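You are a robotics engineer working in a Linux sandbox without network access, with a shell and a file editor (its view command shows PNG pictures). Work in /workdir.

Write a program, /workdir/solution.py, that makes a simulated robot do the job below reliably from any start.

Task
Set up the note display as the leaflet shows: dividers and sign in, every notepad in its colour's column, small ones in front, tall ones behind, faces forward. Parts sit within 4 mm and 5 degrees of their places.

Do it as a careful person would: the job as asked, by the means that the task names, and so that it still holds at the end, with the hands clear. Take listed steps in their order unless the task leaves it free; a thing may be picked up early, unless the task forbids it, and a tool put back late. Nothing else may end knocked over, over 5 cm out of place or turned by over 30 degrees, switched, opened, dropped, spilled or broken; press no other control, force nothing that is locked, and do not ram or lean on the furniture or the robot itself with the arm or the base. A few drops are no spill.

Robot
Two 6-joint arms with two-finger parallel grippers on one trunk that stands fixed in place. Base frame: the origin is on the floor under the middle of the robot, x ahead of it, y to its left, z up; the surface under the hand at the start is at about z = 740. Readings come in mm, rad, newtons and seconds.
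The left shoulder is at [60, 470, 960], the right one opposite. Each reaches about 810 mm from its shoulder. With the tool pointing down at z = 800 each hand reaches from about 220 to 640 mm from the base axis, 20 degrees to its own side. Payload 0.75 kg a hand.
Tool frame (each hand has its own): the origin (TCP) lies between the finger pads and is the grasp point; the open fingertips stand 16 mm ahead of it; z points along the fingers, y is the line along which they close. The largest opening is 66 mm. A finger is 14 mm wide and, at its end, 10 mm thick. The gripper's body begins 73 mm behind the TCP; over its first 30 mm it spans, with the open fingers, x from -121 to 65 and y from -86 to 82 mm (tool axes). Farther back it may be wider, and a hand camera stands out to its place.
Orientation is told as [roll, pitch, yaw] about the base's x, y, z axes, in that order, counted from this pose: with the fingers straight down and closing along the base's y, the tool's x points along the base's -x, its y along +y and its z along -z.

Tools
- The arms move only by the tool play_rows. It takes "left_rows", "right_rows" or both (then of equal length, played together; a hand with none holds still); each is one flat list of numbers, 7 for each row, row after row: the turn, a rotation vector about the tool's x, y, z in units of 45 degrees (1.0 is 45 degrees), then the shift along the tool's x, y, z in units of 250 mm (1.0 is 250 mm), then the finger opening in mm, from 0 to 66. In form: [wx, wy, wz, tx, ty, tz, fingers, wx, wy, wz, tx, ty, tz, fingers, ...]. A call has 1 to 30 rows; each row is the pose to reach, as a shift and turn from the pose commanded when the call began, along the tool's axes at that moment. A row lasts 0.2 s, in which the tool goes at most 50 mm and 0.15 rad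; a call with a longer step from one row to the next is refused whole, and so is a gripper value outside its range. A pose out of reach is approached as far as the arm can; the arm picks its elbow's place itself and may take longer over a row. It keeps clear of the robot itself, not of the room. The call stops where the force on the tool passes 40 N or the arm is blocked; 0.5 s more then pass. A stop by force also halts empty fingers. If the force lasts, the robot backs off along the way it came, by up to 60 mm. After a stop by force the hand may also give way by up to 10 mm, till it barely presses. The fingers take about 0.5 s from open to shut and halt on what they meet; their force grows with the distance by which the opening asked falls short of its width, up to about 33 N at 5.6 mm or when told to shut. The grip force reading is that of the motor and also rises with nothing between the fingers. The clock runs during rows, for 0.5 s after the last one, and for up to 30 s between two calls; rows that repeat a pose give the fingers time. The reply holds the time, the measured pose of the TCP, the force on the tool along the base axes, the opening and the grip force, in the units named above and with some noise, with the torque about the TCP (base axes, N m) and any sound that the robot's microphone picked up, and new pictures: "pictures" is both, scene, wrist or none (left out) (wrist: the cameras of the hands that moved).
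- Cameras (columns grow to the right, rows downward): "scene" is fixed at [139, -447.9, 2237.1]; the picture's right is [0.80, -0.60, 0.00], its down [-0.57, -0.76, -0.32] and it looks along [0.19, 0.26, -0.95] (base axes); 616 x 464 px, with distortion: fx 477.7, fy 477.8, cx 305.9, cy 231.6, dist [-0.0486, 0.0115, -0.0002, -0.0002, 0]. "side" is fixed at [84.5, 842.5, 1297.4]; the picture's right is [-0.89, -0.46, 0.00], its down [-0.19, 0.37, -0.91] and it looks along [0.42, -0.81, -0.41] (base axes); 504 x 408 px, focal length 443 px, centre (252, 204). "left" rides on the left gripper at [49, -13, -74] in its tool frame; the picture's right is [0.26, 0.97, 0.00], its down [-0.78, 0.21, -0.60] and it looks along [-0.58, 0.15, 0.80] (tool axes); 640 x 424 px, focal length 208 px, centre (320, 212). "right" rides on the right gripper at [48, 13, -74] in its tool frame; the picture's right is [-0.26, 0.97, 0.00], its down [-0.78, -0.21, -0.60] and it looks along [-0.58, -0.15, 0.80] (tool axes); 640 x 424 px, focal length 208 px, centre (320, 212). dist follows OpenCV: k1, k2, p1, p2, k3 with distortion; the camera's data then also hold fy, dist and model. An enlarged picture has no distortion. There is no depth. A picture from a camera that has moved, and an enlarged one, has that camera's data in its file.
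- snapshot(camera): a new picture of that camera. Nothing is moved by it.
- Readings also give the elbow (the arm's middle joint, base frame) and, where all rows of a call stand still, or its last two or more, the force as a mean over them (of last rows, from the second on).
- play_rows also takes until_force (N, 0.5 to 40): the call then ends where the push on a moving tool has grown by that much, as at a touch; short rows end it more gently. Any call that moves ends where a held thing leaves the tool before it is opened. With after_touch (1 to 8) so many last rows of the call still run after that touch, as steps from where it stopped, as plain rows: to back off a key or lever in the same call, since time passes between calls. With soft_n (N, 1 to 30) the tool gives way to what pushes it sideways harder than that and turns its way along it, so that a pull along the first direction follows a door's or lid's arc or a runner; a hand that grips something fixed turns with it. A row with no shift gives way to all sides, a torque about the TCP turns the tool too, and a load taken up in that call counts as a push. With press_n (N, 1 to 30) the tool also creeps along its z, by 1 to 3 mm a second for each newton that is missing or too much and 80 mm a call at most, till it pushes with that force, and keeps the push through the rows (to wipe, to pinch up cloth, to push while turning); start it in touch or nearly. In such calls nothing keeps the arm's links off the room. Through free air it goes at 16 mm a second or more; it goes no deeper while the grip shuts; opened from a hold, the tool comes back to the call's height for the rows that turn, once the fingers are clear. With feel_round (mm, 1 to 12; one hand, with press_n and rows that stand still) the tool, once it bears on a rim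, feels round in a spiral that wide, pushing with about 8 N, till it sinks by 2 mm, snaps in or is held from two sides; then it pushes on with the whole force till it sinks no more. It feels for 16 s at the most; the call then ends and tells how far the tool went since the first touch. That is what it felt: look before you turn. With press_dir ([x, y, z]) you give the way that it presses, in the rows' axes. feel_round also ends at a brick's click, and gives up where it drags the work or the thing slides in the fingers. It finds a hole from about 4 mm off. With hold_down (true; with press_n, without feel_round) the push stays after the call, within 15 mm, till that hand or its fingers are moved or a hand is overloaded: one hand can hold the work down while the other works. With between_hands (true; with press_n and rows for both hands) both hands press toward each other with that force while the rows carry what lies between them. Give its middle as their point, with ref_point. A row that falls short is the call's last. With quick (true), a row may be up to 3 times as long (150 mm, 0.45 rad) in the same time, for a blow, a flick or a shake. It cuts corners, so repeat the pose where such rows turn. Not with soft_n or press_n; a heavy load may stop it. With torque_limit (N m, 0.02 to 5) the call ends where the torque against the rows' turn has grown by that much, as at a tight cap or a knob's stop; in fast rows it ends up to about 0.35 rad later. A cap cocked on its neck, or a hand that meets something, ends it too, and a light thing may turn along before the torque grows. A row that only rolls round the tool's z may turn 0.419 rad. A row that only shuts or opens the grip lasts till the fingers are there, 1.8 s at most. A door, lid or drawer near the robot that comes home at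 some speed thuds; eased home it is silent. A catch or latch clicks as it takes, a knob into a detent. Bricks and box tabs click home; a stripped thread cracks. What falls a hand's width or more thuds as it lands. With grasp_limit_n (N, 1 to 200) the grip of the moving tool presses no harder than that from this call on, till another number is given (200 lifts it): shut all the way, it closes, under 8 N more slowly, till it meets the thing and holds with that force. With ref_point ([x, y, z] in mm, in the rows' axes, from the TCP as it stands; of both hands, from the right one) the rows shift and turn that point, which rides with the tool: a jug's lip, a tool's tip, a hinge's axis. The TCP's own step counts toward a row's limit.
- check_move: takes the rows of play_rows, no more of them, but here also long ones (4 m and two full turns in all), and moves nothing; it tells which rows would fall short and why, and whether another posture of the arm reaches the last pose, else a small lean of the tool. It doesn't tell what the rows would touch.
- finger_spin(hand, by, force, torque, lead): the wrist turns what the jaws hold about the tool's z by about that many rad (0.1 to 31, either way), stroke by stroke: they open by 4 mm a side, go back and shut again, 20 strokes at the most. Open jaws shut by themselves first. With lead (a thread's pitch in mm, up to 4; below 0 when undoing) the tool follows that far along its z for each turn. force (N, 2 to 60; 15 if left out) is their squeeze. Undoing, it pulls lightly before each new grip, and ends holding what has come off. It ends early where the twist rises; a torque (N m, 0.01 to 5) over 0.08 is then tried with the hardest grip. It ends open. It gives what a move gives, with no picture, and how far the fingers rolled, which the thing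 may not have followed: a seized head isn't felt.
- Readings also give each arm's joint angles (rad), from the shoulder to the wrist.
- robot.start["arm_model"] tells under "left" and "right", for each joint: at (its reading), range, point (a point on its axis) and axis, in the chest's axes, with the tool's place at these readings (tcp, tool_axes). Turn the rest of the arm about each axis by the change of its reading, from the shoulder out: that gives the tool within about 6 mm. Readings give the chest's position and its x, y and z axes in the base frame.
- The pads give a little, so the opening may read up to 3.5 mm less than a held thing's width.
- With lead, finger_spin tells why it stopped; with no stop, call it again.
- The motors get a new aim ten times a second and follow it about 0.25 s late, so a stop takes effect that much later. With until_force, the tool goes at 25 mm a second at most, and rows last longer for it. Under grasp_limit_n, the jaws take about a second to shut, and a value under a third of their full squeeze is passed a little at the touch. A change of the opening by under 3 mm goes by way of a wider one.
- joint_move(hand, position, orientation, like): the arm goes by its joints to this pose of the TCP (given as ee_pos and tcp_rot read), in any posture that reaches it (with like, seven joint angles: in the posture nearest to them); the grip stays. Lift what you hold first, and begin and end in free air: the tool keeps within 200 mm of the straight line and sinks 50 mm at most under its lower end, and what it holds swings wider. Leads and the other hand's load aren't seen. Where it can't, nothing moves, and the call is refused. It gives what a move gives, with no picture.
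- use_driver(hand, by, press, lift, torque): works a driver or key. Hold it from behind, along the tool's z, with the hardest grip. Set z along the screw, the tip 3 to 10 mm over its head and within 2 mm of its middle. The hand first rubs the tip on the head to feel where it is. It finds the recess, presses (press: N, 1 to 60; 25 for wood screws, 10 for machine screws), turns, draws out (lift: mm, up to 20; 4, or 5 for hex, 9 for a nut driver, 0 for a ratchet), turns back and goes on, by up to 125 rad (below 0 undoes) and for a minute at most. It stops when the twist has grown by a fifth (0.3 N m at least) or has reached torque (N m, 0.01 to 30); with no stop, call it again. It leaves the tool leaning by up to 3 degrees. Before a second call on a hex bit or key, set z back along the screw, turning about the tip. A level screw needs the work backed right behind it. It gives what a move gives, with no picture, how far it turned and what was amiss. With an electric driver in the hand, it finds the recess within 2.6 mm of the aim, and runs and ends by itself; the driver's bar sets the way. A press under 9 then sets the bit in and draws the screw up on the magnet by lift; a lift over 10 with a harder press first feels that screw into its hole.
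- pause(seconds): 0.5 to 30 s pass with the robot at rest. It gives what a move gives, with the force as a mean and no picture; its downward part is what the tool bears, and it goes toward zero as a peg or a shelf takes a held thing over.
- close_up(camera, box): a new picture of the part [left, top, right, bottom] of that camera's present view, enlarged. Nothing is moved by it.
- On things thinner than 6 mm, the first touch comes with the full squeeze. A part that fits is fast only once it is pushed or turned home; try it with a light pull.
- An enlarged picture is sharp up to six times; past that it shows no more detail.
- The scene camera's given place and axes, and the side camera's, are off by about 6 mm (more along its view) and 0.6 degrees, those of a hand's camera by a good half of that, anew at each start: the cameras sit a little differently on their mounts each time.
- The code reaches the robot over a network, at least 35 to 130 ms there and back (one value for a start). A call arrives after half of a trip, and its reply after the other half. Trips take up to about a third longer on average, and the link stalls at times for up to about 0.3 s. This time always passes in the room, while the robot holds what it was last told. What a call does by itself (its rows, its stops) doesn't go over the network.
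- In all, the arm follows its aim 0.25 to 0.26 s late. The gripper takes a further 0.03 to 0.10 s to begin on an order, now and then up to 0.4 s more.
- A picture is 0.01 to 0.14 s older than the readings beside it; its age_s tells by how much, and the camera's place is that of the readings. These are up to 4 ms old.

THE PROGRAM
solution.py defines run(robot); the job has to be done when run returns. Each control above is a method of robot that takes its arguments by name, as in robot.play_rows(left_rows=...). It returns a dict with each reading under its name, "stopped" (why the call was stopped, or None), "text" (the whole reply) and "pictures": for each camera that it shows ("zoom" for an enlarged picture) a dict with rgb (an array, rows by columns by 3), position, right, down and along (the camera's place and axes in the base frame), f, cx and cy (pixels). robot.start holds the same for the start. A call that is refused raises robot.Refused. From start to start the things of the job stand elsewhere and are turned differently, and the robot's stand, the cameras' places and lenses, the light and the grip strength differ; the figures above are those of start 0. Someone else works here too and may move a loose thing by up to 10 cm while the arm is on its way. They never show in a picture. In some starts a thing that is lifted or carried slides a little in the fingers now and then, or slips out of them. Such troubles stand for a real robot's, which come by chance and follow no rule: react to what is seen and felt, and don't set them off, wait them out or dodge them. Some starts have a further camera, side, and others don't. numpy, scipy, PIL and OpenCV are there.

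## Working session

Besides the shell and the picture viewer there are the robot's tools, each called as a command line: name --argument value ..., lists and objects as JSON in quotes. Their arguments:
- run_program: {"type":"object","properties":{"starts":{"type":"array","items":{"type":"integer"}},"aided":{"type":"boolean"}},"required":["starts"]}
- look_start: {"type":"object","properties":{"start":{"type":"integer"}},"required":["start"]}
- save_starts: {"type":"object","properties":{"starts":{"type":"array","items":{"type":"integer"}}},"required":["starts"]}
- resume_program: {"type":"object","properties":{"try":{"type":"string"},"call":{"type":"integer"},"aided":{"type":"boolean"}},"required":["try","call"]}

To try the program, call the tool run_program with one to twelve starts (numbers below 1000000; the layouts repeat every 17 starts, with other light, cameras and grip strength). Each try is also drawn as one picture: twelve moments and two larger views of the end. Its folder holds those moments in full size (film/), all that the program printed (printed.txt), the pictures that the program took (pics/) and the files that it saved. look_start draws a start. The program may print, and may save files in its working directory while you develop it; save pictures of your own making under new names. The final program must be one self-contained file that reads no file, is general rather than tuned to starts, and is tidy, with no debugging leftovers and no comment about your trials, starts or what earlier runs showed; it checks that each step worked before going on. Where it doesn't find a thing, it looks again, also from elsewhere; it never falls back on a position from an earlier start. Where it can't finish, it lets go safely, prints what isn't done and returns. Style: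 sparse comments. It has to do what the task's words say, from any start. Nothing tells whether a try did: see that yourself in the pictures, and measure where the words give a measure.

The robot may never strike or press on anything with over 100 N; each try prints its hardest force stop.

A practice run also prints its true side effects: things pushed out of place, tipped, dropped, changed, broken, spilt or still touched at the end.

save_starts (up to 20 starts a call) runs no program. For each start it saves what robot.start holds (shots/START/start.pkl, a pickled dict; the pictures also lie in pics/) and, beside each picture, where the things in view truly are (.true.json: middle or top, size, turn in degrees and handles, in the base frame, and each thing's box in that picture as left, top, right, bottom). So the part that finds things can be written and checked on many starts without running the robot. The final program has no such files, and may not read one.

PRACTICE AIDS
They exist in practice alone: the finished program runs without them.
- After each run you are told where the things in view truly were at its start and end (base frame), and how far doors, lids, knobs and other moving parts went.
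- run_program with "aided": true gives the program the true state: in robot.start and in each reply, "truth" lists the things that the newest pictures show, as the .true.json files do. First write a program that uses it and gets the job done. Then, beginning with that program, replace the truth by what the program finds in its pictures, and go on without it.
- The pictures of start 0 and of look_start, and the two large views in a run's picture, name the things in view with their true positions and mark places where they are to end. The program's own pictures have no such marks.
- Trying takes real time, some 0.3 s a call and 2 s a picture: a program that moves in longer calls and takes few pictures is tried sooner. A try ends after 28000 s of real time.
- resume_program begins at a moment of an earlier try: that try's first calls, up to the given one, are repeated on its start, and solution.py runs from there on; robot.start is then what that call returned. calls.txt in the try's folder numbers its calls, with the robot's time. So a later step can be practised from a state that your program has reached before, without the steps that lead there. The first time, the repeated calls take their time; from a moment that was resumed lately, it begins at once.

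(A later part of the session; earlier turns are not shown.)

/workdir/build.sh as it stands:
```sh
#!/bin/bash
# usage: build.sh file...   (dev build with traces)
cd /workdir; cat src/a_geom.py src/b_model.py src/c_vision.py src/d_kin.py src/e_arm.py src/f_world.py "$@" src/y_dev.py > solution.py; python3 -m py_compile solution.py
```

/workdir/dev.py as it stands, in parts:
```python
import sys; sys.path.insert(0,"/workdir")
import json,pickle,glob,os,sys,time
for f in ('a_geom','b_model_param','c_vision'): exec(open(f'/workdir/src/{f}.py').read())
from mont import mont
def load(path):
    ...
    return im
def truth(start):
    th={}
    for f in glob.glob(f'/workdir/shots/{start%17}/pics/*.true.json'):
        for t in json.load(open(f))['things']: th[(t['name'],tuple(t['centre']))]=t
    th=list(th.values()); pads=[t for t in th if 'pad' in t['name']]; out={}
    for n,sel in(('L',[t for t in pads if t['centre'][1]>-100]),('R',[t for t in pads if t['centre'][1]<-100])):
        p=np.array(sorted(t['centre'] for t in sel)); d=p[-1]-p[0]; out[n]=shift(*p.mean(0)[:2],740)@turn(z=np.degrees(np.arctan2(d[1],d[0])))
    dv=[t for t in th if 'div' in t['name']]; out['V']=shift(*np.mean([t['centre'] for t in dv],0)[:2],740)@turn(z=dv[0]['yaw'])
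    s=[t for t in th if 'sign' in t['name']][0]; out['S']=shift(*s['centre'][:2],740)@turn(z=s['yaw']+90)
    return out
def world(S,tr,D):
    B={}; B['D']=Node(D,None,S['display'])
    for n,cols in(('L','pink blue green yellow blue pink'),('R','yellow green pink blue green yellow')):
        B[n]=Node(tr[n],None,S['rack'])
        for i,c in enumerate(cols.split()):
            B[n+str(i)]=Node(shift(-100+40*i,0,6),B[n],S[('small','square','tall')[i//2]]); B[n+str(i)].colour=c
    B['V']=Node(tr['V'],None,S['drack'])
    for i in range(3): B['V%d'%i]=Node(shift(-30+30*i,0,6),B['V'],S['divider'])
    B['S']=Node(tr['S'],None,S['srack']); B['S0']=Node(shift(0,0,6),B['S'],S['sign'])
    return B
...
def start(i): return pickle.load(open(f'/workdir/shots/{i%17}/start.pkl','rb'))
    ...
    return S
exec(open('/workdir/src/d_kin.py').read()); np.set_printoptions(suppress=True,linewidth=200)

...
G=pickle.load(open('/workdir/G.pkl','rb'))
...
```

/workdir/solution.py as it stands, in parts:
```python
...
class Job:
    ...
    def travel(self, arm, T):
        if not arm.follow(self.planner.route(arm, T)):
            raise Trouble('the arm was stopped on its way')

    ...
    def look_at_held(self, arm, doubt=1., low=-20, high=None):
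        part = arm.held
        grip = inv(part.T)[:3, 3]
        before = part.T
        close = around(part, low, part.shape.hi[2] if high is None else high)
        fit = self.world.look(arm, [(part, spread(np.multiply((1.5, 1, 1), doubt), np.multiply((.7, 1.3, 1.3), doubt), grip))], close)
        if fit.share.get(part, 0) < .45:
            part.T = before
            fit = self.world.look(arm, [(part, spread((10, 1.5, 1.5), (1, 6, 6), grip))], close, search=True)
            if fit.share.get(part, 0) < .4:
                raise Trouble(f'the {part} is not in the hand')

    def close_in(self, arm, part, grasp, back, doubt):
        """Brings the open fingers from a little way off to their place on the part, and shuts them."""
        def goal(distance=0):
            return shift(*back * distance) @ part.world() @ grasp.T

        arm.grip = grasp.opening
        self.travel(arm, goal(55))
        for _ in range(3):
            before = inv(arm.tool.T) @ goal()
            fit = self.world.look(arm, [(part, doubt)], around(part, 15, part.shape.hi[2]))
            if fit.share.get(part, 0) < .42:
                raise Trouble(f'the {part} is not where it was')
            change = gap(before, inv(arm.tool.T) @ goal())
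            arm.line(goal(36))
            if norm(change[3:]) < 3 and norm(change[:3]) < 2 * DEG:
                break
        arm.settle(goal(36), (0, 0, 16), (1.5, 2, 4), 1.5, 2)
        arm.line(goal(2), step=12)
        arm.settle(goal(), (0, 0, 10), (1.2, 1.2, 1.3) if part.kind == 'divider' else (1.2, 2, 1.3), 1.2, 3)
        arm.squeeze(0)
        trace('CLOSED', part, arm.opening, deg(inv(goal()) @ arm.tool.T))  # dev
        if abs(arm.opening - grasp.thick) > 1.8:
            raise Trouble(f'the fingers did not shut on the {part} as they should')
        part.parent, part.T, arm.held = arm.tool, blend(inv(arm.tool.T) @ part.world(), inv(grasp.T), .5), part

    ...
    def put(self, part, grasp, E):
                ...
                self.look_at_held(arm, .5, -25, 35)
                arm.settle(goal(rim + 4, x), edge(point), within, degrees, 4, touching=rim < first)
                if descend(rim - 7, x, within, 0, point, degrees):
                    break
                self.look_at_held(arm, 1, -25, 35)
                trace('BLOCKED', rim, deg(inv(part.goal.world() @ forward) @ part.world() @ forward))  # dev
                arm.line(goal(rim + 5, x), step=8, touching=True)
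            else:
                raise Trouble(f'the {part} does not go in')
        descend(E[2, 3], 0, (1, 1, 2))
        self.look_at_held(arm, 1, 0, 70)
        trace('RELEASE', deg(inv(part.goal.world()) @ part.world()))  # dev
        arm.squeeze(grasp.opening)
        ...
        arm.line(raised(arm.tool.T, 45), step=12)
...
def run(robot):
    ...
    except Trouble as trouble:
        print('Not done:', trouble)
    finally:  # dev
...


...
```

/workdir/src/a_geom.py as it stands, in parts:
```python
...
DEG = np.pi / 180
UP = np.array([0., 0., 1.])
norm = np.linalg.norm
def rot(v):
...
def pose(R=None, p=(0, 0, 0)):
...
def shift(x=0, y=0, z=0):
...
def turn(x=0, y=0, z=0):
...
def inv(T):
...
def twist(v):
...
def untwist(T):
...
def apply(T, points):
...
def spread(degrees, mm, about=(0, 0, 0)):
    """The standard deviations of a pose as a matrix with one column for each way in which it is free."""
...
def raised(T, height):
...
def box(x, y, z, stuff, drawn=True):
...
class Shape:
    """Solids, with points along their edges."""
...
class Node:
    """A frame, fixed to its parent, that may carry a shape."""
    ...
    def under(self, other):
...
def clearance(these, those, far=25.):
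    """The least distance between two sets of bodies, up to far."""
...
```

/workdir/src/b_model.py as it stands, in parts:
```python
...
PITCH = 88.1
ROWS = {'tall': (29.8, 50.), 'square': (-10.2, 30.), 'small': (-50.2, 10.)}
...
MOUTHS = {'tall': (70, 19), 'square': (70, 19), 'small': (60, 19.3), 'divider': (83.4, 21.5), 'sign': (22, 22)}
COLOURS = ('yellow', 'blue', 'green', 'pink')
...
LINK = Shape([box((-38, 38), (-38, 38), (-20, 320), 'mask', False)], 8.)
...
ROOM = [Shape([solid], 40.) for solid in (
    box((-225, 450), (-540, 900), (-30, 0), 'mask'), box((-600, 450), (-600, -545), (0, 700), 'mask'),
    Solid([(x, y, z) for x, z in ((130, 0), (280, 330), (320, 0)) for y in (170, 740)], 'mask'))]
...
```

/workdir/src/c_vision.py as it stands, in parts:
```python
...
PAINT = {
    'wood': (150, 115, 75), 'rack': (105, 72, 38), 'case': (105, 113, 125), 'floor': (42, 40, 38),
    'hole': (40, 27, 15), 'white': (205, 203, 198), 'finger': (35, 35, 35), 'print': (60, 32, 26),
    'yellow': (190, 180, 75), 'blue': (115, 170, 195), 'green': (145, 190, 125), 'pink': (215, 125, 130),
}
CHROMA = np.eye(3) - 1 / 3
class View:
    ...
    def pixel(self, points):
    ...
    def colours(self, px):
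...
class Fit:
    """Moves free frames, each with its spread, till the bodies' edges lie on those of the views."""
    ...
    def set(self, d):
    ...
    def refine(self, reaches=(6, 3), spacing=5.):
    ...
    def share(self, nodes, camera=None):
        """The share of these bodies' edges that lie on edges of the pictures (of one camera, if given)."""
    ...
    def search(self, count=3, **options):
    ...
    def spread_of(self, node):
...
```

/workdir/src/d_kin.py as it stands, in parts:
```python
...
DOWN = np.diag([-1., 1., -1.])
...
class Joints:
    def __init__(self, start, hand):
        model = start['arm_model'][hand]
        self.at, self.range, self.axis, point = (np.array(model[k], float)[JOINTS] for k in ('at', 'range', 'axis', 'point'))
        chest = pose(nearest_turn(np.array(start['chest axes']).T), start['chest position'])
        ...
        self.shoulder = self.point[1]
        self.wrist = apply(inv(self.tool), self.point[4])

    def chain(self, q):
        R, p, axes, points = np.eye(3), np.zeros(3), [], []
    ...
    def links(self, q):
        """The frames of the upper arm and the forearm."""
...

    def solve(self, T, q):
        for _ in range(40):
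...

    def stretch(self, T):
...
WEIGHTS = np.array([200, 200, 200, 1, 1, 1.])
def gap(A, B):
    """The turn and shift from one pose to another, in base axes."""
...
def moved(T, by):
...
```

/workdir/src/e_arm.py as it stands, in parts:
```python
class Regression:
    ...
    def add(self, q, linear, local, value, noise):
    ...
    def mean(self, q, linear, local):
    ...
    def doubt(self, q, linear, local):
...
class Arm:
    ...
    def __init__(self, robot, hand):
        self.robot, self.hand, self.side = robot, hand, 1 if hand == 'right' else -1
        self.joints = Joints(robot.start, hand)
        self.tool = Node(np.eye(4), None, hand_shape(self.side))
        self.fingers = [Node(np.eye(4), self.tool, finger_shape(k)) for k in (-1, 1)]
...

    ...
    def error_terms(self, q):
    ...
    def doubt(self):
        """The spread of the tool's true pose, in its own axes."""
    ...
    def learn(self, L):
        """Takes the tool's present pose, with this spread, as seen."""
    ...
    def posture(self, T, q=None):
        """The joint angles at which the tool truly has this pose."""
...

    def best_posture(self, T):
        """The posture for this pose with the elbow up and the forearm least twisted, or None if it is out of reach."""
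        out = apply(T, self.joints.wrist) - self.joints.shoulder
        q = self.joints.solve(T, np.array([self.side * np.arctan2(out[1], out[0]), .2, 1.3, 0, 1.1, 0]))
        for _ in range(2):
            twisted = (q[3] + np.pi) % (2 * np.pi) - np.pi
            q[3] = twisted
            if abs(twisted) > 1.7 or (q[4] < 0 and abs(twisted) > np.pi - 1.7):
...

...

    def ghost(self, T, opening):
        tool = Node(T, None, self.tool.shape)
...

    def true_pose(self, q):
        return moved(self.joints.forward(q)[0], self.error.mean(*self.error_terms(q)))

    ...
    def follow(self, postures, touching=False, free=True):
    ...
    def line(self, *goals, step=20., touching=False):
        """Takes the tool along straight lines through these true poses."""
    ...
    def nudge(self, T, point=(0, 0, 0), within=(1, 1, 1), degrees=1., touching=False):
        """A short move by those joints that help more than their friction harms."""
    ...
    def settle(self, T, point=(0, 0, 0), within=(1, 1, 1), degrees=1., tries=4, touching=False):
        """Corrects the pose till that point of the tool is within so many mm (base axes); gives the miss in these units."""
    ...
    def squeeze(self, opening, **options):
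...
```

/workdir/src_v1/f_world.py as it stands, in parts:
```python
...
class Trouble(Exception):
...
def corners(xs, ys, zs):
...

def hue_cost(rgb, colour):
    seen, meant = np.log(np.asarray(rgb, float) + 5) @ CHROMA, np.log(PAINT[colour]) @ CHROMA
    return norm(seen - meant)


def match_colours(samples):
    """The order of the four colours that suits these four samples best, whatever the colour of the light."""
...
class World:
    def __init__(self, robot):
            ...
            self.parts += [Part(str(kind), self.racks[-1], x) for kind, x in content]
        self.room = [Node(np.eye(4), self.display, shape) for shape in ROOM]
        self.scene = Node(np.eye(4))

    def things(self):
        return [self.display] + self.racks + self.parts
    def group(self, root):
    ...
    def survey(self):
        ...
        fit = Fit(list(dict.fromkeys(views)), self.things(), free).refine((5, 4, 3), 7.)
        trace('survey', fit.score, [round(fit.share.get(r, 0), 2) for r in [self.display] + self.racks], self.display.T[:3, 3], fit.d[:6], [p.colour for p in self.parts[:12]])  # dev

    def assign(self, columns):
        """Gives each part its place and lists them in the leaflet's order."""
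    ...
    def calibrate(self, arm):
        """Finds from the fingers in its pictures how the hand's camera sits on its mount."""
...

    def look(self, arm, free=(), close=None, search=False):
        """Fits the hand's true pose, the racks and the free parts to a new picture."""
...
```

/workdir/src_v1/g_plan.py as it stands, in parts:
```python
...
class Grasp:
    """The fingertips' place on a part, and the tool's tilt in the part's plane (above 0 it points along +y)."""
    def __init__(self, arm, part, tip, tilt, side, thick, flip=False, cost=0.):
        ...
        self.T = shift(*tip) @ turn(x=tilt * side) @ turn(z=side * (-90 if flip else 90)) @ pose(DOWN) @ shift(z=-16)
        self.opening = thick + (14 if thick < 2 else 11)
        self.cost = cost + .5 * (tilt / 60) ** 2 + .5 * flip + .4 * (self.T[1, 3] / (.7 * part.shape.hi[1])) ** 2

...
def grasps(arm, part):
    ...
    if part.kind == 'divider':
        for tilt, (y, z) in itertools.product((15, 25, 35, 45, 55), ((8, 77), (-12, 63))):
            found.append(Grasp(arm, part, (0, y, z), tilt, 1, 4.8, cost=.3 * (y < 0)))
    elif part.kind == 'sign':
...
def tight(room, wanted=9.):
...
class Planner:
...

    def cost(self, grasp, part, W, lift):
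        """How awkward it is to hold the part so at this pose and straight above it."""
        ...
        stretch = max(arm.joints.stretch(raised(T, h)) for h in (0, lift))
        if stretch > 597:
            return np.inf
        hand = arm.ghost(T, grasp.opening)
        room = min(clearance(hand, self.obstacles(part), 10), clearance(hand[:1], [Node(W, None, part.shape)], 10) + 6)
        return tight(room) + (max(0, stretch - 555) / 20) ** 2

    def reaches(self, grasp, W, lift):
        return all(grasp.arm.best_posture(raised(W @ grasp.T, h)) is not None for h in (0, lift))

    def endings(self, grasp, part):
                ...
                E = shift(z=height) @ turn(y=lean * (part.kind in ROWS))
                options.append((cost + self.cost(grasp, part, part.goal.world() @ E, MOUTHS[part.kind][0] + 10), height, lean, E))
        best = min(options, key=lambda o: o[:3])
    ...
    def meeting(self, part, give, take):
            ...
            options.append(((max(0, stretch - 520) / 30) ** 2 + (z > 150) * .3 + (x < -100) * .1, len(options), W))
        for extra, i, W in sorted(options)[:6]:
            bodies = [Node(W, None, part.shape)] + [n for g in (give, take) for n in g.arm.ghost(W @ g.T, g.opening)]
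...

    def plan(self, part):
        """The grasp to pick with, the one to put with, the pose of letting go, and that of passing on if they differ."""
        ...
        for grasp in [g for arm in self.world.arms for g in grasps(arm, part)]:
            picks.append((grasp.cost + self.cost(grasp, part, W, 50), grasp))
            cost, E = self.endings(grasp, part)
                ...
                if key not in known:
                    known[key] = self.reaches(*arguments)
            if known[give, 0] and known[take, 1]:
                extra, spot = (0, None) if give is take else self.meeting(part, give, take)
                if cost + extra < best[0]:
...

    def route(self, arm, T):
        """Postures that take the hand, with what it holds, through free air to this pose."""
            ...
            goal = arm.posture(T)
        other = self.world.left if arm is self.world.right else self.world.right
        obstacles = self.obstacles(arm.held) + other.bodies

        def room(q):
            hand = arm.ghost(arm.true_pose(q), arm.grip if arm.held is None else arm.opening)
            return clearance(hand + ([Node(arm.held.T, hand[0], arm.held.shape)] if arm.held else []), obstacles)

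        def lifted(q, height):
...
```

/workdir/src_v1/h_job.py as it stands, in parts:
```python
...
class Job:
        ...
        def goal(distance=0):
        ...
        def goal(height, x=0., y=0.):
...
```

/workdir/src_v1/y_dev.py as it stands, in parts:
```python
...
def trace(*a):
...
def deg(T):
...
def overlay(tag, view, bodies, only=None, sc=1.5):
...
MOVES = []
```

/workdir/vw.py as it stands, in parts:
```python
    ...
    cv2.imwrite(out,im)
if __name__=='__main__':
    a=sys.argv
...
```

```bash
cd /workdir; python3 - <<'E'
def sub(f,a,b,n=1):
    s=open(f).read(); assert s.count(a)>=1,(f,a); open(f,'w').write(s.replace(a,b) if n==0 else s.replace(a,b,n))
f='src/d_kin.py'
sub(f,"    def __init__(self, start, hand):\n        model = start['arm_model'][hand]\n","    def __init__(self, start, hand):\n        model, self.side = start['arm_model'][hand], 1 if hand == 'right' else -1\n")
sub(f,"        self.wrist = apply(inv(self.tool), self.point[4])\n","        self.wrist = apply(inv(self.tool), self.point[4])\n        self.upper, self.fore = np.diff(self.chain(np.zeros(6))[2][[1, 2, 4]], axis=0)\n")
sub(f,"    def solve(self, T, q):",'''    def guess(self, T):
        """The posture for this pose, in closed form, with the elbow up and the forearm least twisted."""
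        out, a, b = apply(T, self.wrist) - self.shoulder, norm(self.upper), norm(self.fore)
        d, crook = min(norm(out), a + b - 1), np.arctan2(self.upper[0], self.upper[2])
        heading, bend = np.arctan2(out[1], out[0]), np.arccos((d * d - a * a - b * b) / (2 * a * b))
        lean = np.arctan2(norm(out[:2]), out[2]) - np.arctan2(b * np.sin(bend), a + b * np.cos(bend))
        R = (rot(heading * UP) @ rot([0, lean + bend, 0])).T @ T[:3, :3]
        k = -1 if R[0, 2] < -.2 * abs(R[1, 2]) else 1
        return np.array([self.side * heading, lean - crook, bend + crook, self.side * np.arctan2(k * R[1, 2], k * R[0, 2]),
                         k * np.arccos(np.clip(R[2, 2], -1, 1)), self.side * np.arctan2(k * R[2, 1], -k * R[2, 0])])

    def solve(self, T, q):''')
f='src/e_arm.py'
s=open(f).read()
a=s.index("    def best_posture"); b=s.index("    def ghost")
s=s[:a]+'''    def best_posture(self, T):
        """A posture for this pose, wherever the arm is now, or None if it is out of reach."""
        q = self.posture(T, self.joints.guess(moved(T, -self.error.mean(*self.error_terms(self.joints.guess(T))))))
        inside = (q > self.joints.range[:, 0] + .12).all() and (q < self.joints.range[:, 1] - .12).all()
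        return q if inside and norm(gap(self.true_pose(q), T) * WEIGHTS) < 1 else None

'''+s[b:]
s=s.replace('''        self.robot, self.hand, self.side = robot, hand, 1 if hand == 'right' else -1
        self.joints = Joints(robot.start, hand)
''','''        self.robot, self.hand, self.joints = robot, hand, Joints(robot.start, hand)
        self.side = self.joints.side
''')
s=s.replace('''    def true_pose(self, q):''','''    def ghost_at(self, q):
        """The whole arm, with what it holds, in this posture."""
        hand = self.ghost(self.true_pose(q), self.opening if self.held else self.grip)
        held = [Node(self.held.T, hand[0], self.held.shape)] if self.held else []
        return hand + held + [Node(T, None, LINK) for T in self.joints.links(q)]

    def true_pose(self, q):''')
open(f,'w').write(s)

f='src/f_world.py'
s=open(f).read()
a=s.index("    def look(self, arm")
s=s[:a]+'''    def look(self, arms, free=(), close=None, search=False):
        """Fits the hands' true poses, the racks and the free parts to new pictures."""
        views, before = [arm.view() for arm in arms], [arm.tool.T for arm in arms]
        hands = [(arm.tool, arm.doubt()) for arm in arms]
        racks = [(rack, spread((0, 0, .3), (.8, .8, 0))) for rack in self.racks]
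        fit = Fit(views, self.bodies(), list(free) + hands + racks, self.things())
        if search or max(norm(L[:3]) for tool, L in hands) > 2 * DEG or fit.refine((7, 4), 7.).score < .55:
            fit.set(fit.d * 0)
            fit.search()
        if close is not None:
            views += [arm.view(close()) for arm in arms]
        fit.refine((4, 3) if close else (3,))
        fixed = [node for node in self.things() if not any(node.under(arm.tool) for arm in self.arms)]
        fit.good = all(fit.share(fixed, arm.camera) > .38 for arm in arms)
        for arm, T in zip(arms, before):  # dev
            trace('  look', arm.hand, fit.share(fixed, arm.camera), deg(inv(T) @ arm.tool.T), [(round(fit.share([n], arm.camera), 2), deg(inv(T) @ n.T).round(1).tolist(), truth_error(n)) for (n, L), T in zip(free, fit.rest)], overlay(arm.hand, views[arms.index(arm) - len(arms)], self.bodies(), self.things()))  # dev
        if fit.good:
            for arm in arms:
                arm.learn(fit.spread_of(arm.tool))
        else:
            fit.set(fit.d * 0)
        return fit

    def read_labels(self, arm):
        """The colours of the columns, from the labels on the display's front."""
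        D = self.display.T
        view = arm.view(apply(D, corners([-76], (-180, 180), (0, 32))))
        samples = []
        for k in range(4):
            px = view.pixel(apply(D, corners([-76.3], np.arange(-34, 35, 2) + (1.5 - k) * PITCH, range(8, 27, 2))))
            rgb = view.colours(px)
            samples.append(np.median(rgb[np.argsort(-rgb.max(1))[:len(rgb) * 2 // 3]], 0))
        trace('labels', np.array(samples), match_colours(samples), overlay('labels', view, self.bodies(), self.things()))  # dev
        return match_colours(samples)
'''
s=s.replace("[round(fit.share.get(r, 0), 2) for r in","[round(fit.share(self.group(r)), 2) for r in")
s=s.replace('''def hue_cost(rgb, colour):
    seen, meant = np.log(np.asarray(rgb, float) + 5) @ CHROMA, np.log(PAINT[colour]) @ CHROMA
    return norm(seen - meant)


''','')
s=s.replace('''    def things(self):''','''    def other(self, arm):
        return self.left if arm is self.right else self.right

    def things(self):''')
s=s.replace('''        self.room = [Node(np.eye(4), self.display, shape) for shape in ROOM]
''','''        self.room = [Node(np.eye(4), self.display, shape) for shape in ROOM] + [Node(np.eye(4), None, STAND)]
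''')
open(f,'w').write(s)
sub('src/b_model.py',"LINK = ","STAND = Shape([box((-200, 190), (-600, 600), (700, 835), 'mask')], 40.)\nLINK = ")

f='src/g_plan.py'
sub(f,"itertools.product((15, 25, 35, 45, 55), ((8, 77), (-12, 63))):\n            found.append(Grasp(arm, part, (0, y, z), tilt, 1, 4.8, cost=.3 * (y < 0)))",
 "itertools.product(range(15, 56, 5), ((8, 77), (-12, 63), (-30, 52))):\n            found.append(Grasp(arm, part, (0, y, z), tilt, 1, 4.8, cost=(8 - y) / 80))")
sub(f,"if stretch > 597:","if stretch > 605:")
sub(f,"return tight(room) + (max(0, stretch - 555) / 20) ** 2","return tight(room) + .5 * (max(0, stretch - 555) / 20) ** 2")
sub(f,'''    def reaches(self, grasp, W, lift):
        return all(grasp.arm.best_posture(raised(W @ grasp.T, h)) is not None for h in (0, lift))
''','''    def strain(self, grasp, W, lift):
        """How near the arm comes to a straight elbow or wrist, at this pose of the part and straight above it."""
        postures = [grasp.arm.best_posture(raised(W @ grasp.T, h)) for h in (0, lift)]
        if any(q is None for q in postures) or postures[0][4] * postures[1][4] < 0 and abs(postures[0][3]) < 1.2:
            return np.inf
        return max(8 * max(0, 1 - abs(q[4]) / .35) ** 2 + 12 * max(0, 1 - (q[2] - .2) / .8) ** 2 for q in postures)
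''')
s=open(f).read()
a=s.index("        for extra, i, W in sorted(options)[:6]:"); b=s.index("    def plan(")
s=s[:a]+'''        best = np.inf, None
        for extra, i, W in sorted(options)[:8]:
            bodies = [Node(W, None, part.shape)] + [n for g in (give, take) for n in g.arm.ghost(W @ g.T, g.opening)]
            if cost + extra < best[0] and clearance(bodies, self.obstacles(part)) > 20:
                extra += sum(max(self.strain(g, W @ g.T @ shift(z=z) @ inv(g.T), 0) for z in (0, -55)) for g in (give, take))
                best = min(best, (cost + extra, W), key=lambda o: o[0])
        return best

'''+s[b:]
s=s.replace('''                    known[key] = self.reaches(*arguments)
            if known[give, 0] and known[take, 1]:
''','''                    known[key] = self.strain(*arguments)
            cost += known[give, 0] + known[take, 1]
            if cost < best[0]:
''')
s=s.replace('''        other = self.world.left if arm is self.world.right else self.world.right
        obstacles = self.obstacles(arm.held) + other.bodies

        def room(q):
            hand = arm.ghost(arm.true_pose(q), arm.grip if arm.held is None else arm.opening)
            return clearance(hand + ([Node(arm.held.T, hand[0], arm.held.shape)] if arm.held else []), obstacles)
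''','''        obstacles = self.obstacles(arm.held) + self.world.other(arm).bodies

        def room(q):
            return clearance(arm.ghost_at(q), obstacles)
''')
s=s.replace('''    def route(self, arm, T):''','''    def post(self, arm, target, normal, busy):
        """A pose from which this hand's camera sees a face at the target well, clear of the busy bodies."""
        options, obstacles = [], self.obstacles(None) + busy
        for heading, dip, distance in itertools.product(range(5, 66, 15), range(25, 56, 10), (240, 290, 340, 400)):
            frame = turn(z=heading * arm.side) @ turn(y=dip)
            T = shift(*target) @ frame @ shift(-distance) @ turn(y=14 - 90) @ pose(DOWN) @ shift(-48, 0, 74)
            cost = 4 * (1 - abs(frame[:3, 0] @ normal)) ** 2 + distance / 300 + (max(0, arm.joints.stretch(T) - 540) / 30) ** 2
            options.append((cost + norm(gap(arm.tool.T, T) * WEIGHTS) / 2000, len(options), T))
        best = np.inf, None
        for cost, i, T in sorted(options):
            if cost >= best[0]:
                break
            q = arm.best_posture(T)
            if q is not None:
                cost += tight(clearance(arm.ghost_at(q), obstacles, 60) - 20, 40.) + 3 * max(0, 1 - q[4] / .35)
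                best = min(best, (cost, T), key=lambda o: o[0])
        trace('  post', arm.hand, best[0], target, best[1][:3, 3] if best[1] is not None else None)  # dev
        if best[1] is None:
            raise Trouble('no place found to watch from')
        return best[1]

    def route(self, arm, T):''')
open(f,'w').write(s)
E
cat > sim.py <<'E'
"""offline: a World built from truth, for planner tests"""
import sys; sys.path.insert(0,'/workdir')
import json,glob
for f in ('a_geom','b_model','c_vision','d_kin','e_arm','f_world','g_plan','y_dev'): exec(open(f'/workdir/src/{f}.py').read())
src=open('/workdir/dev.py').read(); exec(src[src.index('def truth'):src.index('def world')])
def make(st):
    class R: start=pickle.load(open(f'/workdir/shots/{st%17}/start.pkl','rb'))
    w=World(R); tr=truth(st); D=pickle.load(open('/workdir/D.pkl','rb'))[st%17]
    w.display.T=shift(round((D[0,3]-25)/50)*50+25,round((D[1,3]+90)/50)*50-90,740)
    for r,n in zip(w.racks,'LRVS'): r.T=tr[n]
    for p,c in zip(w.parts,'pink blue green yellow blue pink yellow green pink blue green yellow'.split()): p.colour=c
    return w
if __name__=='__main__':
  for st in map(int,sys.argv[1:]):
    w=make(st); P=Planner(w); print('start',st,w.display.T[:2,3])
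    for part in w.assign(COLOURS):
        t=time.time()
        try:
            give,take,E,spot=P.plan(part)
            a=take.arm; G=part.goal.world()@E
            a.held=None; a.grip=take.opening
            busy=[n for h in (0,MOUTHS[part.kind][0]+18) for n in a.ghost_at(a.best_posture(raised(G@take.T,min(h,MOUTHS[part.kind][0]+10))))]
            P.post(w.other(a),raised(G,MOUTHS[part.kind][0])[:3,3],G[:3,0],busy)
        except Trouble as e: print('TROUBLE',e)
        part.parent,part.T=part.goal,np.eye(4)
        if time.time()-t>3: print('   slow',round(time.time()-t,1))
E
python3 sim.py 0 | sed 's/ flip False//g; s/notepad//' | cut -c1-170
```

```text
start 0 [525. -90.]
PLAN divider 1.34 | right tilt 50 thick 4.8 at [  0. -24.  73.] |  | [0.0, 1.5] 
  post left 1.43 [524.4, -1.9, 835.1] [431.2, 197.9, 969.5]
PLAN divider 0.93 | right tilt 25 thick 4.8 at [ 0.  1. 92.] |  | [0.0, 1.5] 
  post left 1.41 [524.4, -90.0, 835.1] [431.2, 109.8, 969.5]
PLAN divider 0.03 | right tilt 15 thick 4.8 at [ 0.  4. 92.] |  | [0.0, 1.5] 
  post left 1.34 [524.4, -178.1, 835.1] [450.4, -19.4, 948.4]
PLAN yellow tall  4.8 | right tilt 40 thick 0.5 at [  5. -20. 123.] | left tilt 60 thick 0.5 at [  5.  34. 123.] | [0.0, 1.5] [425.0, -60.0, 872.4]
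  post right 1.04 [554.8, 41.8, 861.5] [425.5, 30.5, 953.7]
PLAN blue tall  6.12 | left tilt 40 thick 0.5 at [  5.  20. 123.] | right tilt 60 thick 0.5 at [  5. -34. 123.] | [0.0, 7.0] [425.0, 20.0, 872.4]
  post left 1.01 [554.8, -46.0, 867.0] [432.8, -1.6, 959.2]
PLAN green tall  0.66 | right tilt 50 thick 0.5 at [  5.  -2. 123.] |  | [0.0, 1.5] 
  post left 1.19 [554.8, -134.0, 861.5] [390.2, -74.2, 974.8]
PLAN pink tall  4.62 | left tilt 60 thick 0.5 at [  5.  24. 123.] | right tilt 40 thick 0.5 at [  5. -30. 123.] | [0.0, 1.5] [425.0, -60.0, 872.4]
  post left 1.54 [554.8, -221.8, 861.5] [374.2, -95.4, 995.9]
   slow 3.9
PLAN yellow square  1.95 | left tilt 40 thick 0.5 at [ 2. 30. 97.] |  | [0.0, 1.5] 
  post right 1.06 [514.8, 41.8, 841.5] [392.8, -2.5, 933.7]
PLAN blue square  4.18 | right tilt 30 thick 0.5 at [  2. -28.  98.] |  | [-2.0, 4.0] 
  post left 1.09 [514.8, -46.0, 844.0] [392.8, -1.6, 936.2]
PLAN green square  7.01 | left tilt 50 thick 0.5 at [ 2. 32. 96.] | right tilt 10 flip True thick 0.5 at [  2. -23.  99.] | [-2.0, 4.0] [390.0, -60.0, 894.5]
  post left 1.2 [514.8, -134.0, 844.0] [350.2, -74.2, 957.3]
   slow 6.2
PLAN pink square  1.33 | right tilt 0 thick 0.5 at [ 2.  0. 99.] |  | [0.0, 1.5] 
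  post left 1.46 [514.8, -221.8, 841.5] [371.4, -121.4, 954.8]
PLAN yellow small  5.0 | right tilt 40 thick 0.5 at [  2. -20.  73.] | left tilt 60 thick 0.5 at [ 2. 34. 69.] | [0.0, 1.5] [425.0, -60.0, 912.0]
  post right 1.03 [474.8, 41.8, 811.5] [345.5, 30.5, 903.7]
   slow 5.7
PLAN blue small  7.4 | left tilt 60 thick 0.5 at [ 2. 34. 69.] | right tilt 10 flip True thick 0.5 at [  2. -23.  74.] | [-2.0, 4.0] [390.0, -60.0, 912.0]
  post left 1.14 [474.8, -46.0, 814.0] [300.4, -30.7, 927.3]
   slow 6.6
PLAN green small  2.05 | right tilt 0 thick 0.5 at [ 2.  0. 74.] |  | [-2.0, 4.0] 
  post left 1.37 [474.8, -134.0, 814.0] [267.7, -58.7, 948.4]
   slow 3.3
PLAN pink small  1.4 | right tilt 60 thick 0.5 at [  2. -34.  69.] |  | [0.0, 1.5] 
  post left 1.39 [474.8, -221.8, 811.5] [331.4, -121.4, 924.8]
PLAN sign 5.22 | left tilt 20 thick 4.0 at [ 0. 30. 75.] | right tilt 60 thick 4.0 at [  0. -64.  68.] | [0.0, 1.5] [390.0, 20.0, 906.1]
  post left 1.17 [602.1, -90.0, 913.5] [437.5, -30.1, 1026.8]
```

```bash
cd /workdir; python3 -c "
import json,glob
f=sorted(glob.glob('shots/5/pics/*scene.true.json')+glob.glob('shots/5/*scene.true.json'))[0]; print(f)
t=json.load(open(f)); print(type(t)); 
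L=t if isinstance(t,list) else t[list(t)[0]]
print(t.keys() if isinstance(t,dict) else '')
seen=set()
for x in L:
    if x['name'] not in seen: print(x); seen.add(x['name'])
"; sed -n '/^def truth/,/^def world/p' dev.py
```

```text
shots/5/pics/000_scene.true.json
<class 'dict'>
dict_keys(['time_s', 'things'])
def truth(start):
    th={}
    for f in glob.glob(f'/workdir/shots/{start%17}/pics/*.true.json'):
        for t in json.load(open(f))['things']: th[(t['name'],tuple(t['centre']))]=t
    th=list(th.values()); pads=[t for t in th if 'pad' in t['name']]; out={}
    for n,sel in(('L',[t for t in pads if t['centre'][1]>-100]),('R',[t for t in pads if t['centre'][1]<-100])):
        p=np.array(sorted(t['centre'] for t in sel)); d=p[-1]-p[0]; out[n]=shift(*p.mean(0)[:2],740)@turn(z=np.degrees(np.arctan2(d[1],d[0])))
    dv=[t for t in th if 'div' in t['name']]; out['V']=shift(*np.mean([t['centre'] for t in dv],0)[:2],740)@turn(z=dv[0]['yaw'])
    s=[t for t in th if 'sign' in t['name']][0]; out['S']=shift(*s['centre'][:2],740)@turn(z=s['yaw']+90)
    return out
def world(S,tr,D):Traceback (most recent call last):
  File "<string>", line 8, in <module>
    for x in L:
             ^
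TypeError: 'float' object is not iterable
```

```bash
cd /workdir; python3 -c "
import json,glob
t=json.load(open('shots/5/pics/000_scene.true.json'))
seen=set()
for x in t['things']:
    if x['name'] not in seen: print(x); seen.add(x['name'])
"
```

```text
{'name': 'small bagged notepad', 'centre': [279.0, 129.0, 784.0], 'size': [79.0, 10.0, 75.0], 'yaw': -89.0, 'tilt': 0, 'foot_top_z': [746.0, 821.0], 'box': [335, 273, 348, 295]}
{'name': 'square bagged notepad', 'centre': [359.0, 131.0, 796.0], 'size': [79.0, 10.0, 100.0], 'yaw': -89.0, 'tilt': 0, 'foot_top_z': [746.0, 846.0], 'box': [314, 283, 328, 306]}
{'name': 'tall bagged notepad', 'centre': [439.0, 132.0, 812.0], 'size': [79.0, 10.0, 132.0], 'yaw': -89.0, 'tilt': 0, 'foot_top_z': [746.0, 878.0], 'box': [292, 292, 306, 316]}
{'name': 'display divider', 'centre': [446.0, -534.0, 805.0], 'size': [5.0, 137.0, 118.0], 'yaw': -99.0, 'tilt': 0, 'foot_top_z': [746.0, 864.0], 'box': [199, 136, 235, 150]}
{'name': 'header sign', 'centre': [378.0, 242.0, 788.0], 'size': [200.0, 4.0, 85.0], 'yaw': 1.0, 'tilt': 0, 'foot_top_z': [746.0, 831.0], 'box': [303, 312, 358, 341]}
```

```bash
cd /workdir; python3 - <<'E'
def sub(f,a,b,n=1):
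    s=open(f).read(); assert s.count(a)>=1,(f,a); open(f,'w').write(s.replace(a,b) if n==0 else s.replace(a,b,n))
f='src/g_plan.py'
sub(f,"        self.opening = thick + (14 if thick < 2 else 11)\n","        self.opening, self.parting = thick + (14 if thick < 2 else 11), thick + 8\n")
sub(f,"def cost(self, grasp, part, W, lift):","def cost(self, grasp, part, W, lift, opening):")
sub(f,"hand = arm.ghost(T, grasp.opening)","hand = arm.ghost(T, opening)")
sub(f,"options.append((cost + self.cost(grasp, part, part.goal.world() @ E, MOUTHS[part.kind][0] + 10), height, lean, E))",
"cost += self.cost(grasp, part, part.goal.world() @ E, MOUTHS[part.kind][0] + 10, grasp.parting)\n                options.append((cost, height, lean, E))")
sub(f,"self.cost(grasp, part, W, 50)","self.cost(grasp, part, W, 50, grasp.opening)")
E
cat > src/h_job.py <<'E'


# ---------------------------------------------------------------- the job

def around(part, low, high, margin=14):
    ys = part.shape.lo[1] - 10, part.shape.hi[1] + 10
    return lambda: apply(part.world(), corners((-margin, margin), ys, (low, high)))


class Job:
    def __init__(self, robot):
        self.world = World(robot)
        self.planner = Planner(self.world)

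    def travel(self, arm, T):
        if not arm.follow(self.planner.route(arm, T)):
            raise Trouble('the arm was stopped on its way')
        trace('  arrived', arm.hand, deg(inv(T) @ arm.tool.T), arm.q)  # dev

    def rest(self, arm):
        T = shift(270, -270 * arm.side, 1060) @ turn(x=25 * arm.side) @ turn(z=70 * arm.side) @ pose(DOWN)
        if norm(gap(arm.tool.T, T)[3:]) > 30:
            self.travel(arm, T)

    def make_way(self, arm, *poses):
        """Sends the other hand away if it is near these poses."""
        other = self.world.other(arm)
        if other.held is None and min(norm(gap(other.tool.T, T)[3:]) for T in poses) < 380:
            self.rest(other)

    def watch(self, arm, target, normal, busy):
        arm.grip = 66.
        self.travel(arm, self.planner.post(arm, target, normal, busy))
        if not any(self.world.look([arm], search=again).good for again in (False, True)):
            raise Trouble('the display is not in sight')

    def look_at_held(self, arms, low=-20, high=None):
        """Finds how the part lies in the first hand. That hand sees it edge on, so only a second one tells it all."""
        part = arms[0].held
        grip, before = inv(part.T)[:3, 3], part.T
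        close = around(part, low, part.shape.hi[2] if high is None else high)
        usual = spread((2, 1, 1), (.7, 2, 2), grip) if len(arms) > 1 else spread((.5, 1, 1), (.7, .4, 1.3), grip)
        for doubt, enough in ((usual, .55), (spread((10, 1.5, 1.5), (1, 7, 7), grip), .42)):
            part.T = before
            fit = self.world.look(arms, [(part, doubt)], close, search=doubt is not usual)
            if fit.good and min(fit.share([part], arm.camera) for arm in arms) > enough:
                return
        raise Trouble(f'the {part} is not in the hand')

    def close_in(self, arms, part, grasp, back, doubt):
        """Brings the open fingers from a little way off to their place on the part, and shuts them."""
        arm = grasp.arm

        def goal(distance=0):
            return shift(*back * distance) @ part.world() @ grasp.T

        arm.grip = grasp.opening
        self.travel(arm, goal(55))
        for _ in range(3):
            before = inv(arm.tool.T) @ goal()
            fit = self.world.look(arms, [(part, doubt)], around(part, 15, part.shape.hi[2]))
            if not fit.good or fit.share([part], arm.camera) < .42:
                raise Trouble(f'the {part} is not where it was')
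            change = gap(before, inv(arm.tool.T) @ goal())
            arm.line(goal(36))
            if norm(change[3:]) < 3 and norm(change[:3]) < 2 * DEG:
                break
        arm.settle(goal(36), (0, 0, 16), (1.5, 2, 4), 1.5, 2)
        arm.line(goal(2), step=12)
        arm.settle(goal(), (0, 0, 10), (1.2, 1.2, 1.3) if part.kind == 'divider' else (1.2, 2, 1.3), 1.2, 3)
        arm.squeeze(0)
        trace('CLOSED', part, arm.opening, deg(inv(goal()) @ arm.tool.T))  # dev
        if abs(arm.opening - grasp.thick) > 1.8:
            raise Trouble(f'the fingers did not shut on the {part} as they should')
        seen = inv(arm.tool.T) @ part.world()
        off = untwist(inv(grasp.T) @ inv(seen)) * [0, 1, 0, 1, 0, 1]
        part.parent, part.T, arm.held = arm.tool, inv(grasp.T @ twist(off)), part

    def pick(self, part, grasp):
        arm = grasp.arm
        self.make_way(arm, part.world() @ grasp.T, arm.tool.T)
        self.close_in([arm], part, grasp, UP, spread((.3, 1.5, .7), (1.5, .7, .3)))
        arm.line(raised(arm.tool.T, 14), raised(arm.tool.T, 42), step=10)
        self.look_at_held([arm])
        trace('INHAND', deg(grasp.T @ part.T))  # dev

    def pass_on(self, part, give, take, spot):
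        giver, taker = give.arm, take.arm
        self.make_way(giver, spot @ give.T)
        self.travel(giver, spot @ inv(part.T))
        self.look_at_held([giver])
        self.close_in([taker, giver], part, take, -(part.world() @ take.T)[:3, 2], spread(1, (.7, .7, 1.5), give.T[:3, 3]))
        giver.held = None
        giver.squeeze(give.opening + 6)
        giver.line(giver.tool.T @ shift(z=-75), step=15)
        self.look_at_held([taker])
        trace('INHAND', deg(take.T @ part.T))  # dev

    def put(self, part, grasp, E):
        arm, (first, last) = grasp.arm, MOUTHS[part.kind]
        arms = [arm, self.world.other(arm)]
        forward = turn(z=90) if part.kind == 'divider' else np.eye(4)

        def goal(height, x=0.):
            return part.goal.world() @ forward @ shift(x, 0, height - E[2, 3]) @ inv(forward) @ E @ inv(part.T)

        def height():
            return apply(inv(part.goal.world()), part.world()[:3, 3])[2]

        def edge(y=0):
            return apply(part.T, (0, y, 0))

        def descend(to, x, point, within, degrees):
            arm.nudge(goal(to, x), edge(point), within, degrees, touching=True)
            trace('  DOWN', to, deg(inv(part.goal.world() @ forward) @ part.world() @ forward))  # dev
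            return height() < to + 3.5

        if part.kind in ROWS:
            stages = [(first, -3.5, 0, (2, 1, 3), .8), (last, .3, 0, (.7, 1.2, 2.5), .7)]
        elif part.kind == 'divider':
            stages = [(rim, x, point, within, (.7, .7, .3)) for rim, x, point, within in (
                (first, -3, 50, (1.5, .3, 2.5)), (58.8, -3, 10, (1.5, .5, 3)), (38.9, -3, -30, (1.5, .5, 3)), (last, 0, -60, (.6, .5, 3)))]
        else:
            stages = [(first, 0, 0, (.4, .6, 2.5), (.5, .7, .2))]
        self.make_way(arm, goal(0), arm.tool.T)
        self.travel(arm, goal(first + 18, -5))
        G = part.goal.world()
        self.watch(arms[1], raised(G, first)[:3, 3], G[:3, 0], arm.ghost_at(arm.q) + arm.ghost_at(arm.posture(goal(0))))
        self.look_at_held(arms, -40)
        for rim, x, point, within, degrees in stages:
            for attempt in range(6):
                if height() > rim + 9:
                    arm.line(goal(rim + 5, min(x, -2.5) if part.kind in ROWS else x), step=8, touching=rim < first)
                arm.settle(goal(rim + 4, x), edge(point), within, degrees, 2, touching=rim < first)
                self.look_at_held(arms, -25, 45)
                arm.settle(goal(rim + 4, x), edge(point), within, degrees, 4, touching=rim < first)
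                if descend(rim - 7, x, point, within, degrees):
                    break
                self.look_at_held(arms, -25, 45)
                trace('BLOCKED', rim, deg(inv(part.goal.world() @ forward) @ part.world() @ forward))  # dev
                arm.line(goal(rim + 5, x), step=8, touching=True)
            else:
                raise Trouble(f'the {part} does not go in')
        descend(E[2, 3], 0, 0, (1, 1, 2), .7)
        self.look_at_held(arms, 0)
        trace('RELEASE', deg(inv(part.goal.world()) @ part.world()))  # dev
        arm.squeeze(grasp.parting)
        arm.held, part.parent, part.T = None, part.goal, np.eye(4)
        arm.line(raised(arm.tool.T, 45), step=12)
        fit = self.world.look(arms, [(part, spread((1, 3, 1), (1.5, 1.5, 3)))], around(part, 0, part.shape.hi[2]))
        trace('PLACED', part, fit.share([part]), deg(part.T))  # dev
        part.placed = True

    def do(self, part):
        give, take, E, spot = self.planner.plan(part)
        self.pick(part, give)
        if spot is not None:
            self.pass_on(part, give, take, spot)
        self.put(part, take, E)

    def run(self):
        world, readings = self.world, []
        world.survey()
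        for arm in world.arms:
            world.calibrate(arm)
        for arm in world.arms:
            D = world.display.T
            self.watch(arm, apply(D, (-76, -40 * arm.side, 17)), D[:3, 0], world.other(arm).bodies)
            readings.append(world.read_labels(arm))
            self.rest(arm)
        for part in world.assign(max(readings, key=lambda r: r[1])[0]):
            self.do(part)
            trace('clock', world.robot.pause(seconds=.5)['clock'], 'cpu', time.process_time())  # dev
        for arm in world.arms:
            self.rest(arm)


def run(robot):
    robot = Spy(robot)  # dev
    try:
        Job(robot).run()
    except Trouble as trouble:
        print('Not done:', trouble)
        trace('TROUBLE', trouble)  # dev
    dump()  # dev
E
cat >> src/y_dev.py <<'E'
TRUTH = {}
class Spy:
    def __init__(self, robot): self._r = robot; TRUTH['n'] = 0
    def __getattr__(self, name):
        f = getattr(self._r, name)
        if name in ('start', 'Refused'): return f
        def call(**k):
            r = f(**k); TRUTH['n'] += 1
            if r.get('truth'):
                t = r['truth']; t = t['things'] if isinstance(t, dict) else t
                if name == 'snapshot' and k.get('camera') == 'scene' or 'pictures' in r and r['pictures']: TRUTH.setdefault('log', []).append(t)
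            return r
        return call
def truth_error(node):
    if 'log' not in TRUTH or not hasattr(node, 'kind'): return ''
    c = apply(node.world(), [{'tall': .1, 'square': 0, 'small': 0}.get(node.kind, 0), 0, {'tall': 66.2, 'square': 50.3, 'small': 37.7, 'divider': 59, 'sign': 42.3}[node.kind]])
    D = node.goal.parent.T
    c = c - D[:3, 3] + [round((D[0, 3] - 25) / 50) * 50 + 25, round((D[1, 3] + 90) / 50) * 50 - 90, 740]
    for t in TRUTH['log'][:-5:-1]:
        d = [c - x['centre'] for x in t if node.kind in x['name']]
        if d and min(map(norm, d)) < 25: return 'T' + str(min(d, key=norm).round(1).tolist())
    return 'T?'
def dump():
    pickle.dump(MOVES, open('moves.pkl', 'wb'))
E
./build.sh src/g_plan.py src/h_job.py
```

```text
(no output)
```

run_program --starts '[0,5,2]' --aided true

```text
start 0: the program ran to its end; ended at 386 s after 339 calls; force stops 0; side effects: none; picture: runs/012_start0/film.png
truly, at the start (base frame, mm): small bagged notepad middle [330.0, 160.0, 784.0], turned -90.0 degrees; small bagged notepad middle [370.0, 160.0, 784.0], turned -90.0 degrees; square bagged notepad middle [410.0, 160.0, 796.0], turned -90.0 degrees; square bagged notepad middle [450.0, 160.0, 796.0], turned -90.0 degrees; tall bagged notepad middle [490.0, 160.0, 812.0], turned -90.0 degrees; tall bagged notepad middle [530.0, 160.0, 812.0], turned -90.0 degrees; small bagged notepad middle [385.0, -340.0, 784.0], turned -90.0 degrees; small bagged notepad middle [425.0, -340.0, 784.0], turned -90.0 degrees; square bagged notepad middle [465.0, -340.0, 796.0], turned -90.0 degrees; square bagged notepad middle [505.0, -340.0, 796.0], turned -90.0 degrees; tall bagged notepad middle [545.0, -340.0, 812.0], turned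 -90.0 degrees; tall bagged notepad middle [585.0, -340.0, 812.0], turned -90.0 degrees; display divider middle [464.0, -468.0, 805.0], turned -89.0 degrees; display divider middle [464.0, -498.0, 805.0], turned -89.0 degrees; display divider middle [465.0, -528.0, 805.0], turned -89.0 degrees; header sign middle [480.0, 282.0, 788.0], turned -14.0 degrees
truly, at the end (base frame, mm): small bagged notepad middle [330.0, 160.0, 784.0], turned -90.0 degrees; small bagged notepad middle [370.0, 160.0, 784.0], turned -90.0 degrees; square bagged notepad middle [410.0, 160.0, 796.0], turned -90.0 degrees; square bagged notepad middle [442.0, 160.0, 796.0], turned -90.0 degrees; tall bagged notepad middle [459.0, 167.0, 820.0], turned -88.0 degrees; tall bagged notepad middle [530.0, 160.0, 812.0], turned -90.0 degrees; small bagged notepad middle [385.0, -340.0, 784.0], turned -90.0 degrees; small bagged notepad middle [425.0, -340.0, 784.0], turned -90.0 degrees; square bagged notepad middle [465.0, -340.0, 796.0], turned -90.0 degrees; square bagged notepad middle [505.0, -340.0, 796.0], turned -90.0 degrees; tall bagged notepad middle [545.0, -340.0, 812.0], turned -90.0 degrees; tall bagged notepad middle [555.0, 42.0, 856.0], turned -90.0 degrees; display divider middle [524.0, -2.0, 809.0], turned -90.0 degrees; display divider middle [525.0, -89.0, 809.0], turned -90.0 degrees; display divider middle [523.0, -178.0, 809.0], turned -90.0 degrees; header sign middle [480.0, 282.0, 788.0], turned -14.0 degrees
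Not done: the blue tall notepad is not in the hand

start 5: the program ran to its end; ended at 566 s after 466 calls; force stops 0; side effects: none; picture: runs/012_start5/film.png
truly, at the start (base frame, mm): small bagged notepad middle [279.0, 129.0, 784.0], turned -89.0 degrees; small bagged notepad middle [319.0, 130.0, 784.0], turned -89.0 degrees; square bagged notepad middle [359.0, 131.0, 796.0], turned -89.0 degrees; square bagged notepad middle [399.0, 131.0, 796.0], turned -89.0 degrees; tall bagged notepad middle [439.0, 132.0, 812.0], turned -89.0 degrees; tall bagged notepad middle [479.0, 132.0, 812.0], turned -89.0 degrees; small bagged notepad middle [299.0, -403.0, 784.0], turned -87.0 degrees; small bagged notepad middle [339.0, -401.0, 784.0], turned -87.0 degrees; square bagged notepad middle [378.0, -399.0, 796.0], turned -87.0 degrees; square bagged notepad middle [418.0, -397.0, 796.0], turned -87.0 degrees; tall bagged notepad middle [458.0, -396.0, 812.0], turned -87.0 degrees; tall bagged notepad middle [498.0, -394.0, 812.0], turned -87.0 degrees; display divider middle [446.0, -534.0, 805.0], turned -99.0 degrees; display divider middle [441.0, -564.0, 805.0], turned -99.0 degrees; display divider middle [437.0, -594.0, 805.0], turned -99.0 degrees; header sign middle [378.0, 242.0, 788.0], turned 1.0 degrees
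truly, at the end (base frame, mm): small bagged notepad middle [280.0, 129.0, 784.0], turned -89.0 degrees; small bagged notepad middle [320.0, 130.0, 784.0], turned -89.0 degrees; square bagged notepad middle [360.0, 131.0, 796.0], turned -89.0 degrees; square bagged notepad middle [401.0, 133.0, 796.0], turned -88.0 degrees; tall bagged notepad middle [456.0, -97.0, 856.0], turned -90.0 degrees; tall bagged notepad middle [455.0, -273.0, 856.0], turned -90.0 degrees; small bagged notepad middle [298.0, -403.0, 784.0], turned -87.0 degrees; small bagged notepad middle [338.0, -401.0, 784.0], turned -87.0 degrees; square bagged notepad middle [378.0, -399.0, 796.0], turned -87.0 degrees; square bagged notepad middle [418.0, -397.0, 796.0], turned -87.0 degrees; tall bagged notepad middle [455.0, -186.0, 856.0], turned -90.0 degrees; tall bagged notepad middle [455.0, -8.0, 856.0], turned -90.0 degrees; display divider middle [425.0, -52.0, 809.0], turned -90.0 degrees; display divider middle [424.0, -140.0, 809.0], turned -90.0 degrees; display divider middle [424.0, -228.0, 809.0], turned -90.0 degrees; header sign middle [378.0, 242.0, 788.0], turned 1.0 degrees
Not done: the yellow square notepad is not in the hand

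start 2: the program ran to its end; ended at 810 s after 670 calls; force stops 0; side effects: pad blue s is still touched; picture: runs/012_start2/film.png
truly, at the start (base frame, mm): small bagged notepad middle [374.0, 72.0, 784.0], turned -89.0 degrees; small bagged notepad middle [414.0, 73.0, 784.0], turned -89.0 degrees; square bagged notepad middle [454.0, 74.0, 796.0], turned -89.0 degrees; square bagged notepad middle [494.0, 75.0, 796.0], turned -89.0 degrees; tall bagged notepad middle [534.0, 76.0, 812.0], turned -89.0 degrees; tall bagged notepad middle [574.0, 77.0, 812.0], turned -89.0 degrees; small bagged notepad middle [382.0, -445.0, 784.0], turned -90.0 degrees; small bagged notepad middle [422.0, -445.0, 784.0], turned -90.0 degrees; square bagged notepad middle [462.0, -445.0, 796.0], turned -90.0 degrees; square bagged notepad middle [502.0, -445.0, 796.0], turned -90.0 degrees; tall bagged notepad middle [542.0, -444.0, 812.0], turned -90.0 degrees; tall bagged notepad middle [582.0, -444.0, 812.0], turned -90.0 degrees; display divider middle [348.0, -553.0, 805.0], turned -81.0 degrees; display divider middle [352.0, -582.0, 805.0], turned -81.0 degrees; display divider middle [357.0, -612.0, 805.0], turned -81.0 degrees; header sign middle [464.0, 225.0, 788.0], turned -27.0 degrees
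truly, at the end (base frame, mm): small bagged notepad middle [376.0, 71.0, 784.0], turned -88.0 degrees; small bagged notepad middle [416.0, 72.0, 784.0], turned -88.0 degrees; square bagged notepad middle [457.0, 73.0, 796.0], turned -88.0 degrees; square bagged notepad middle [466.0, -57.0, 820.0], turned -90.0 degrees; tall bagged notepad middle [505.0, -147.0, 856.0], turned -90.0 degrees; tall bagged notepad middle [506.0, -322.0, 856.0], turned -90.0 degrees; small bagged notepad middle [383.0, -445.0, 784.0], turned -90.0 degrees; small bagged notepad middle [423.0, -445.0, 784.0], turned -90.0 degrees; square bagged notepad middle [463.0, -445.0, 796.0], turned -90.0 degrees; square bagged notepad middle [471.0, -144.0, 860.0], turned -90.0 degrees; tall bagged notepad middle [506.0, -233.0, 856.0], turned -90.0 degrees; tall bagged notepad middle [506.0, -58.0, 856.0], turned -90.0 degrees; display divider middle [475.0, -102.0, 809.0], turned -90.0 degrees; display divider middle [475.0, -190.0, 809.0], turned -90.0 degrees; display divider middle [474.0, -278.0, 809.0], turned -90.0 degrees; header sign middle [464.0, 225.0, 788.0], turned -27.0 degrees
Not done: the blue square notepad does not go in
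```

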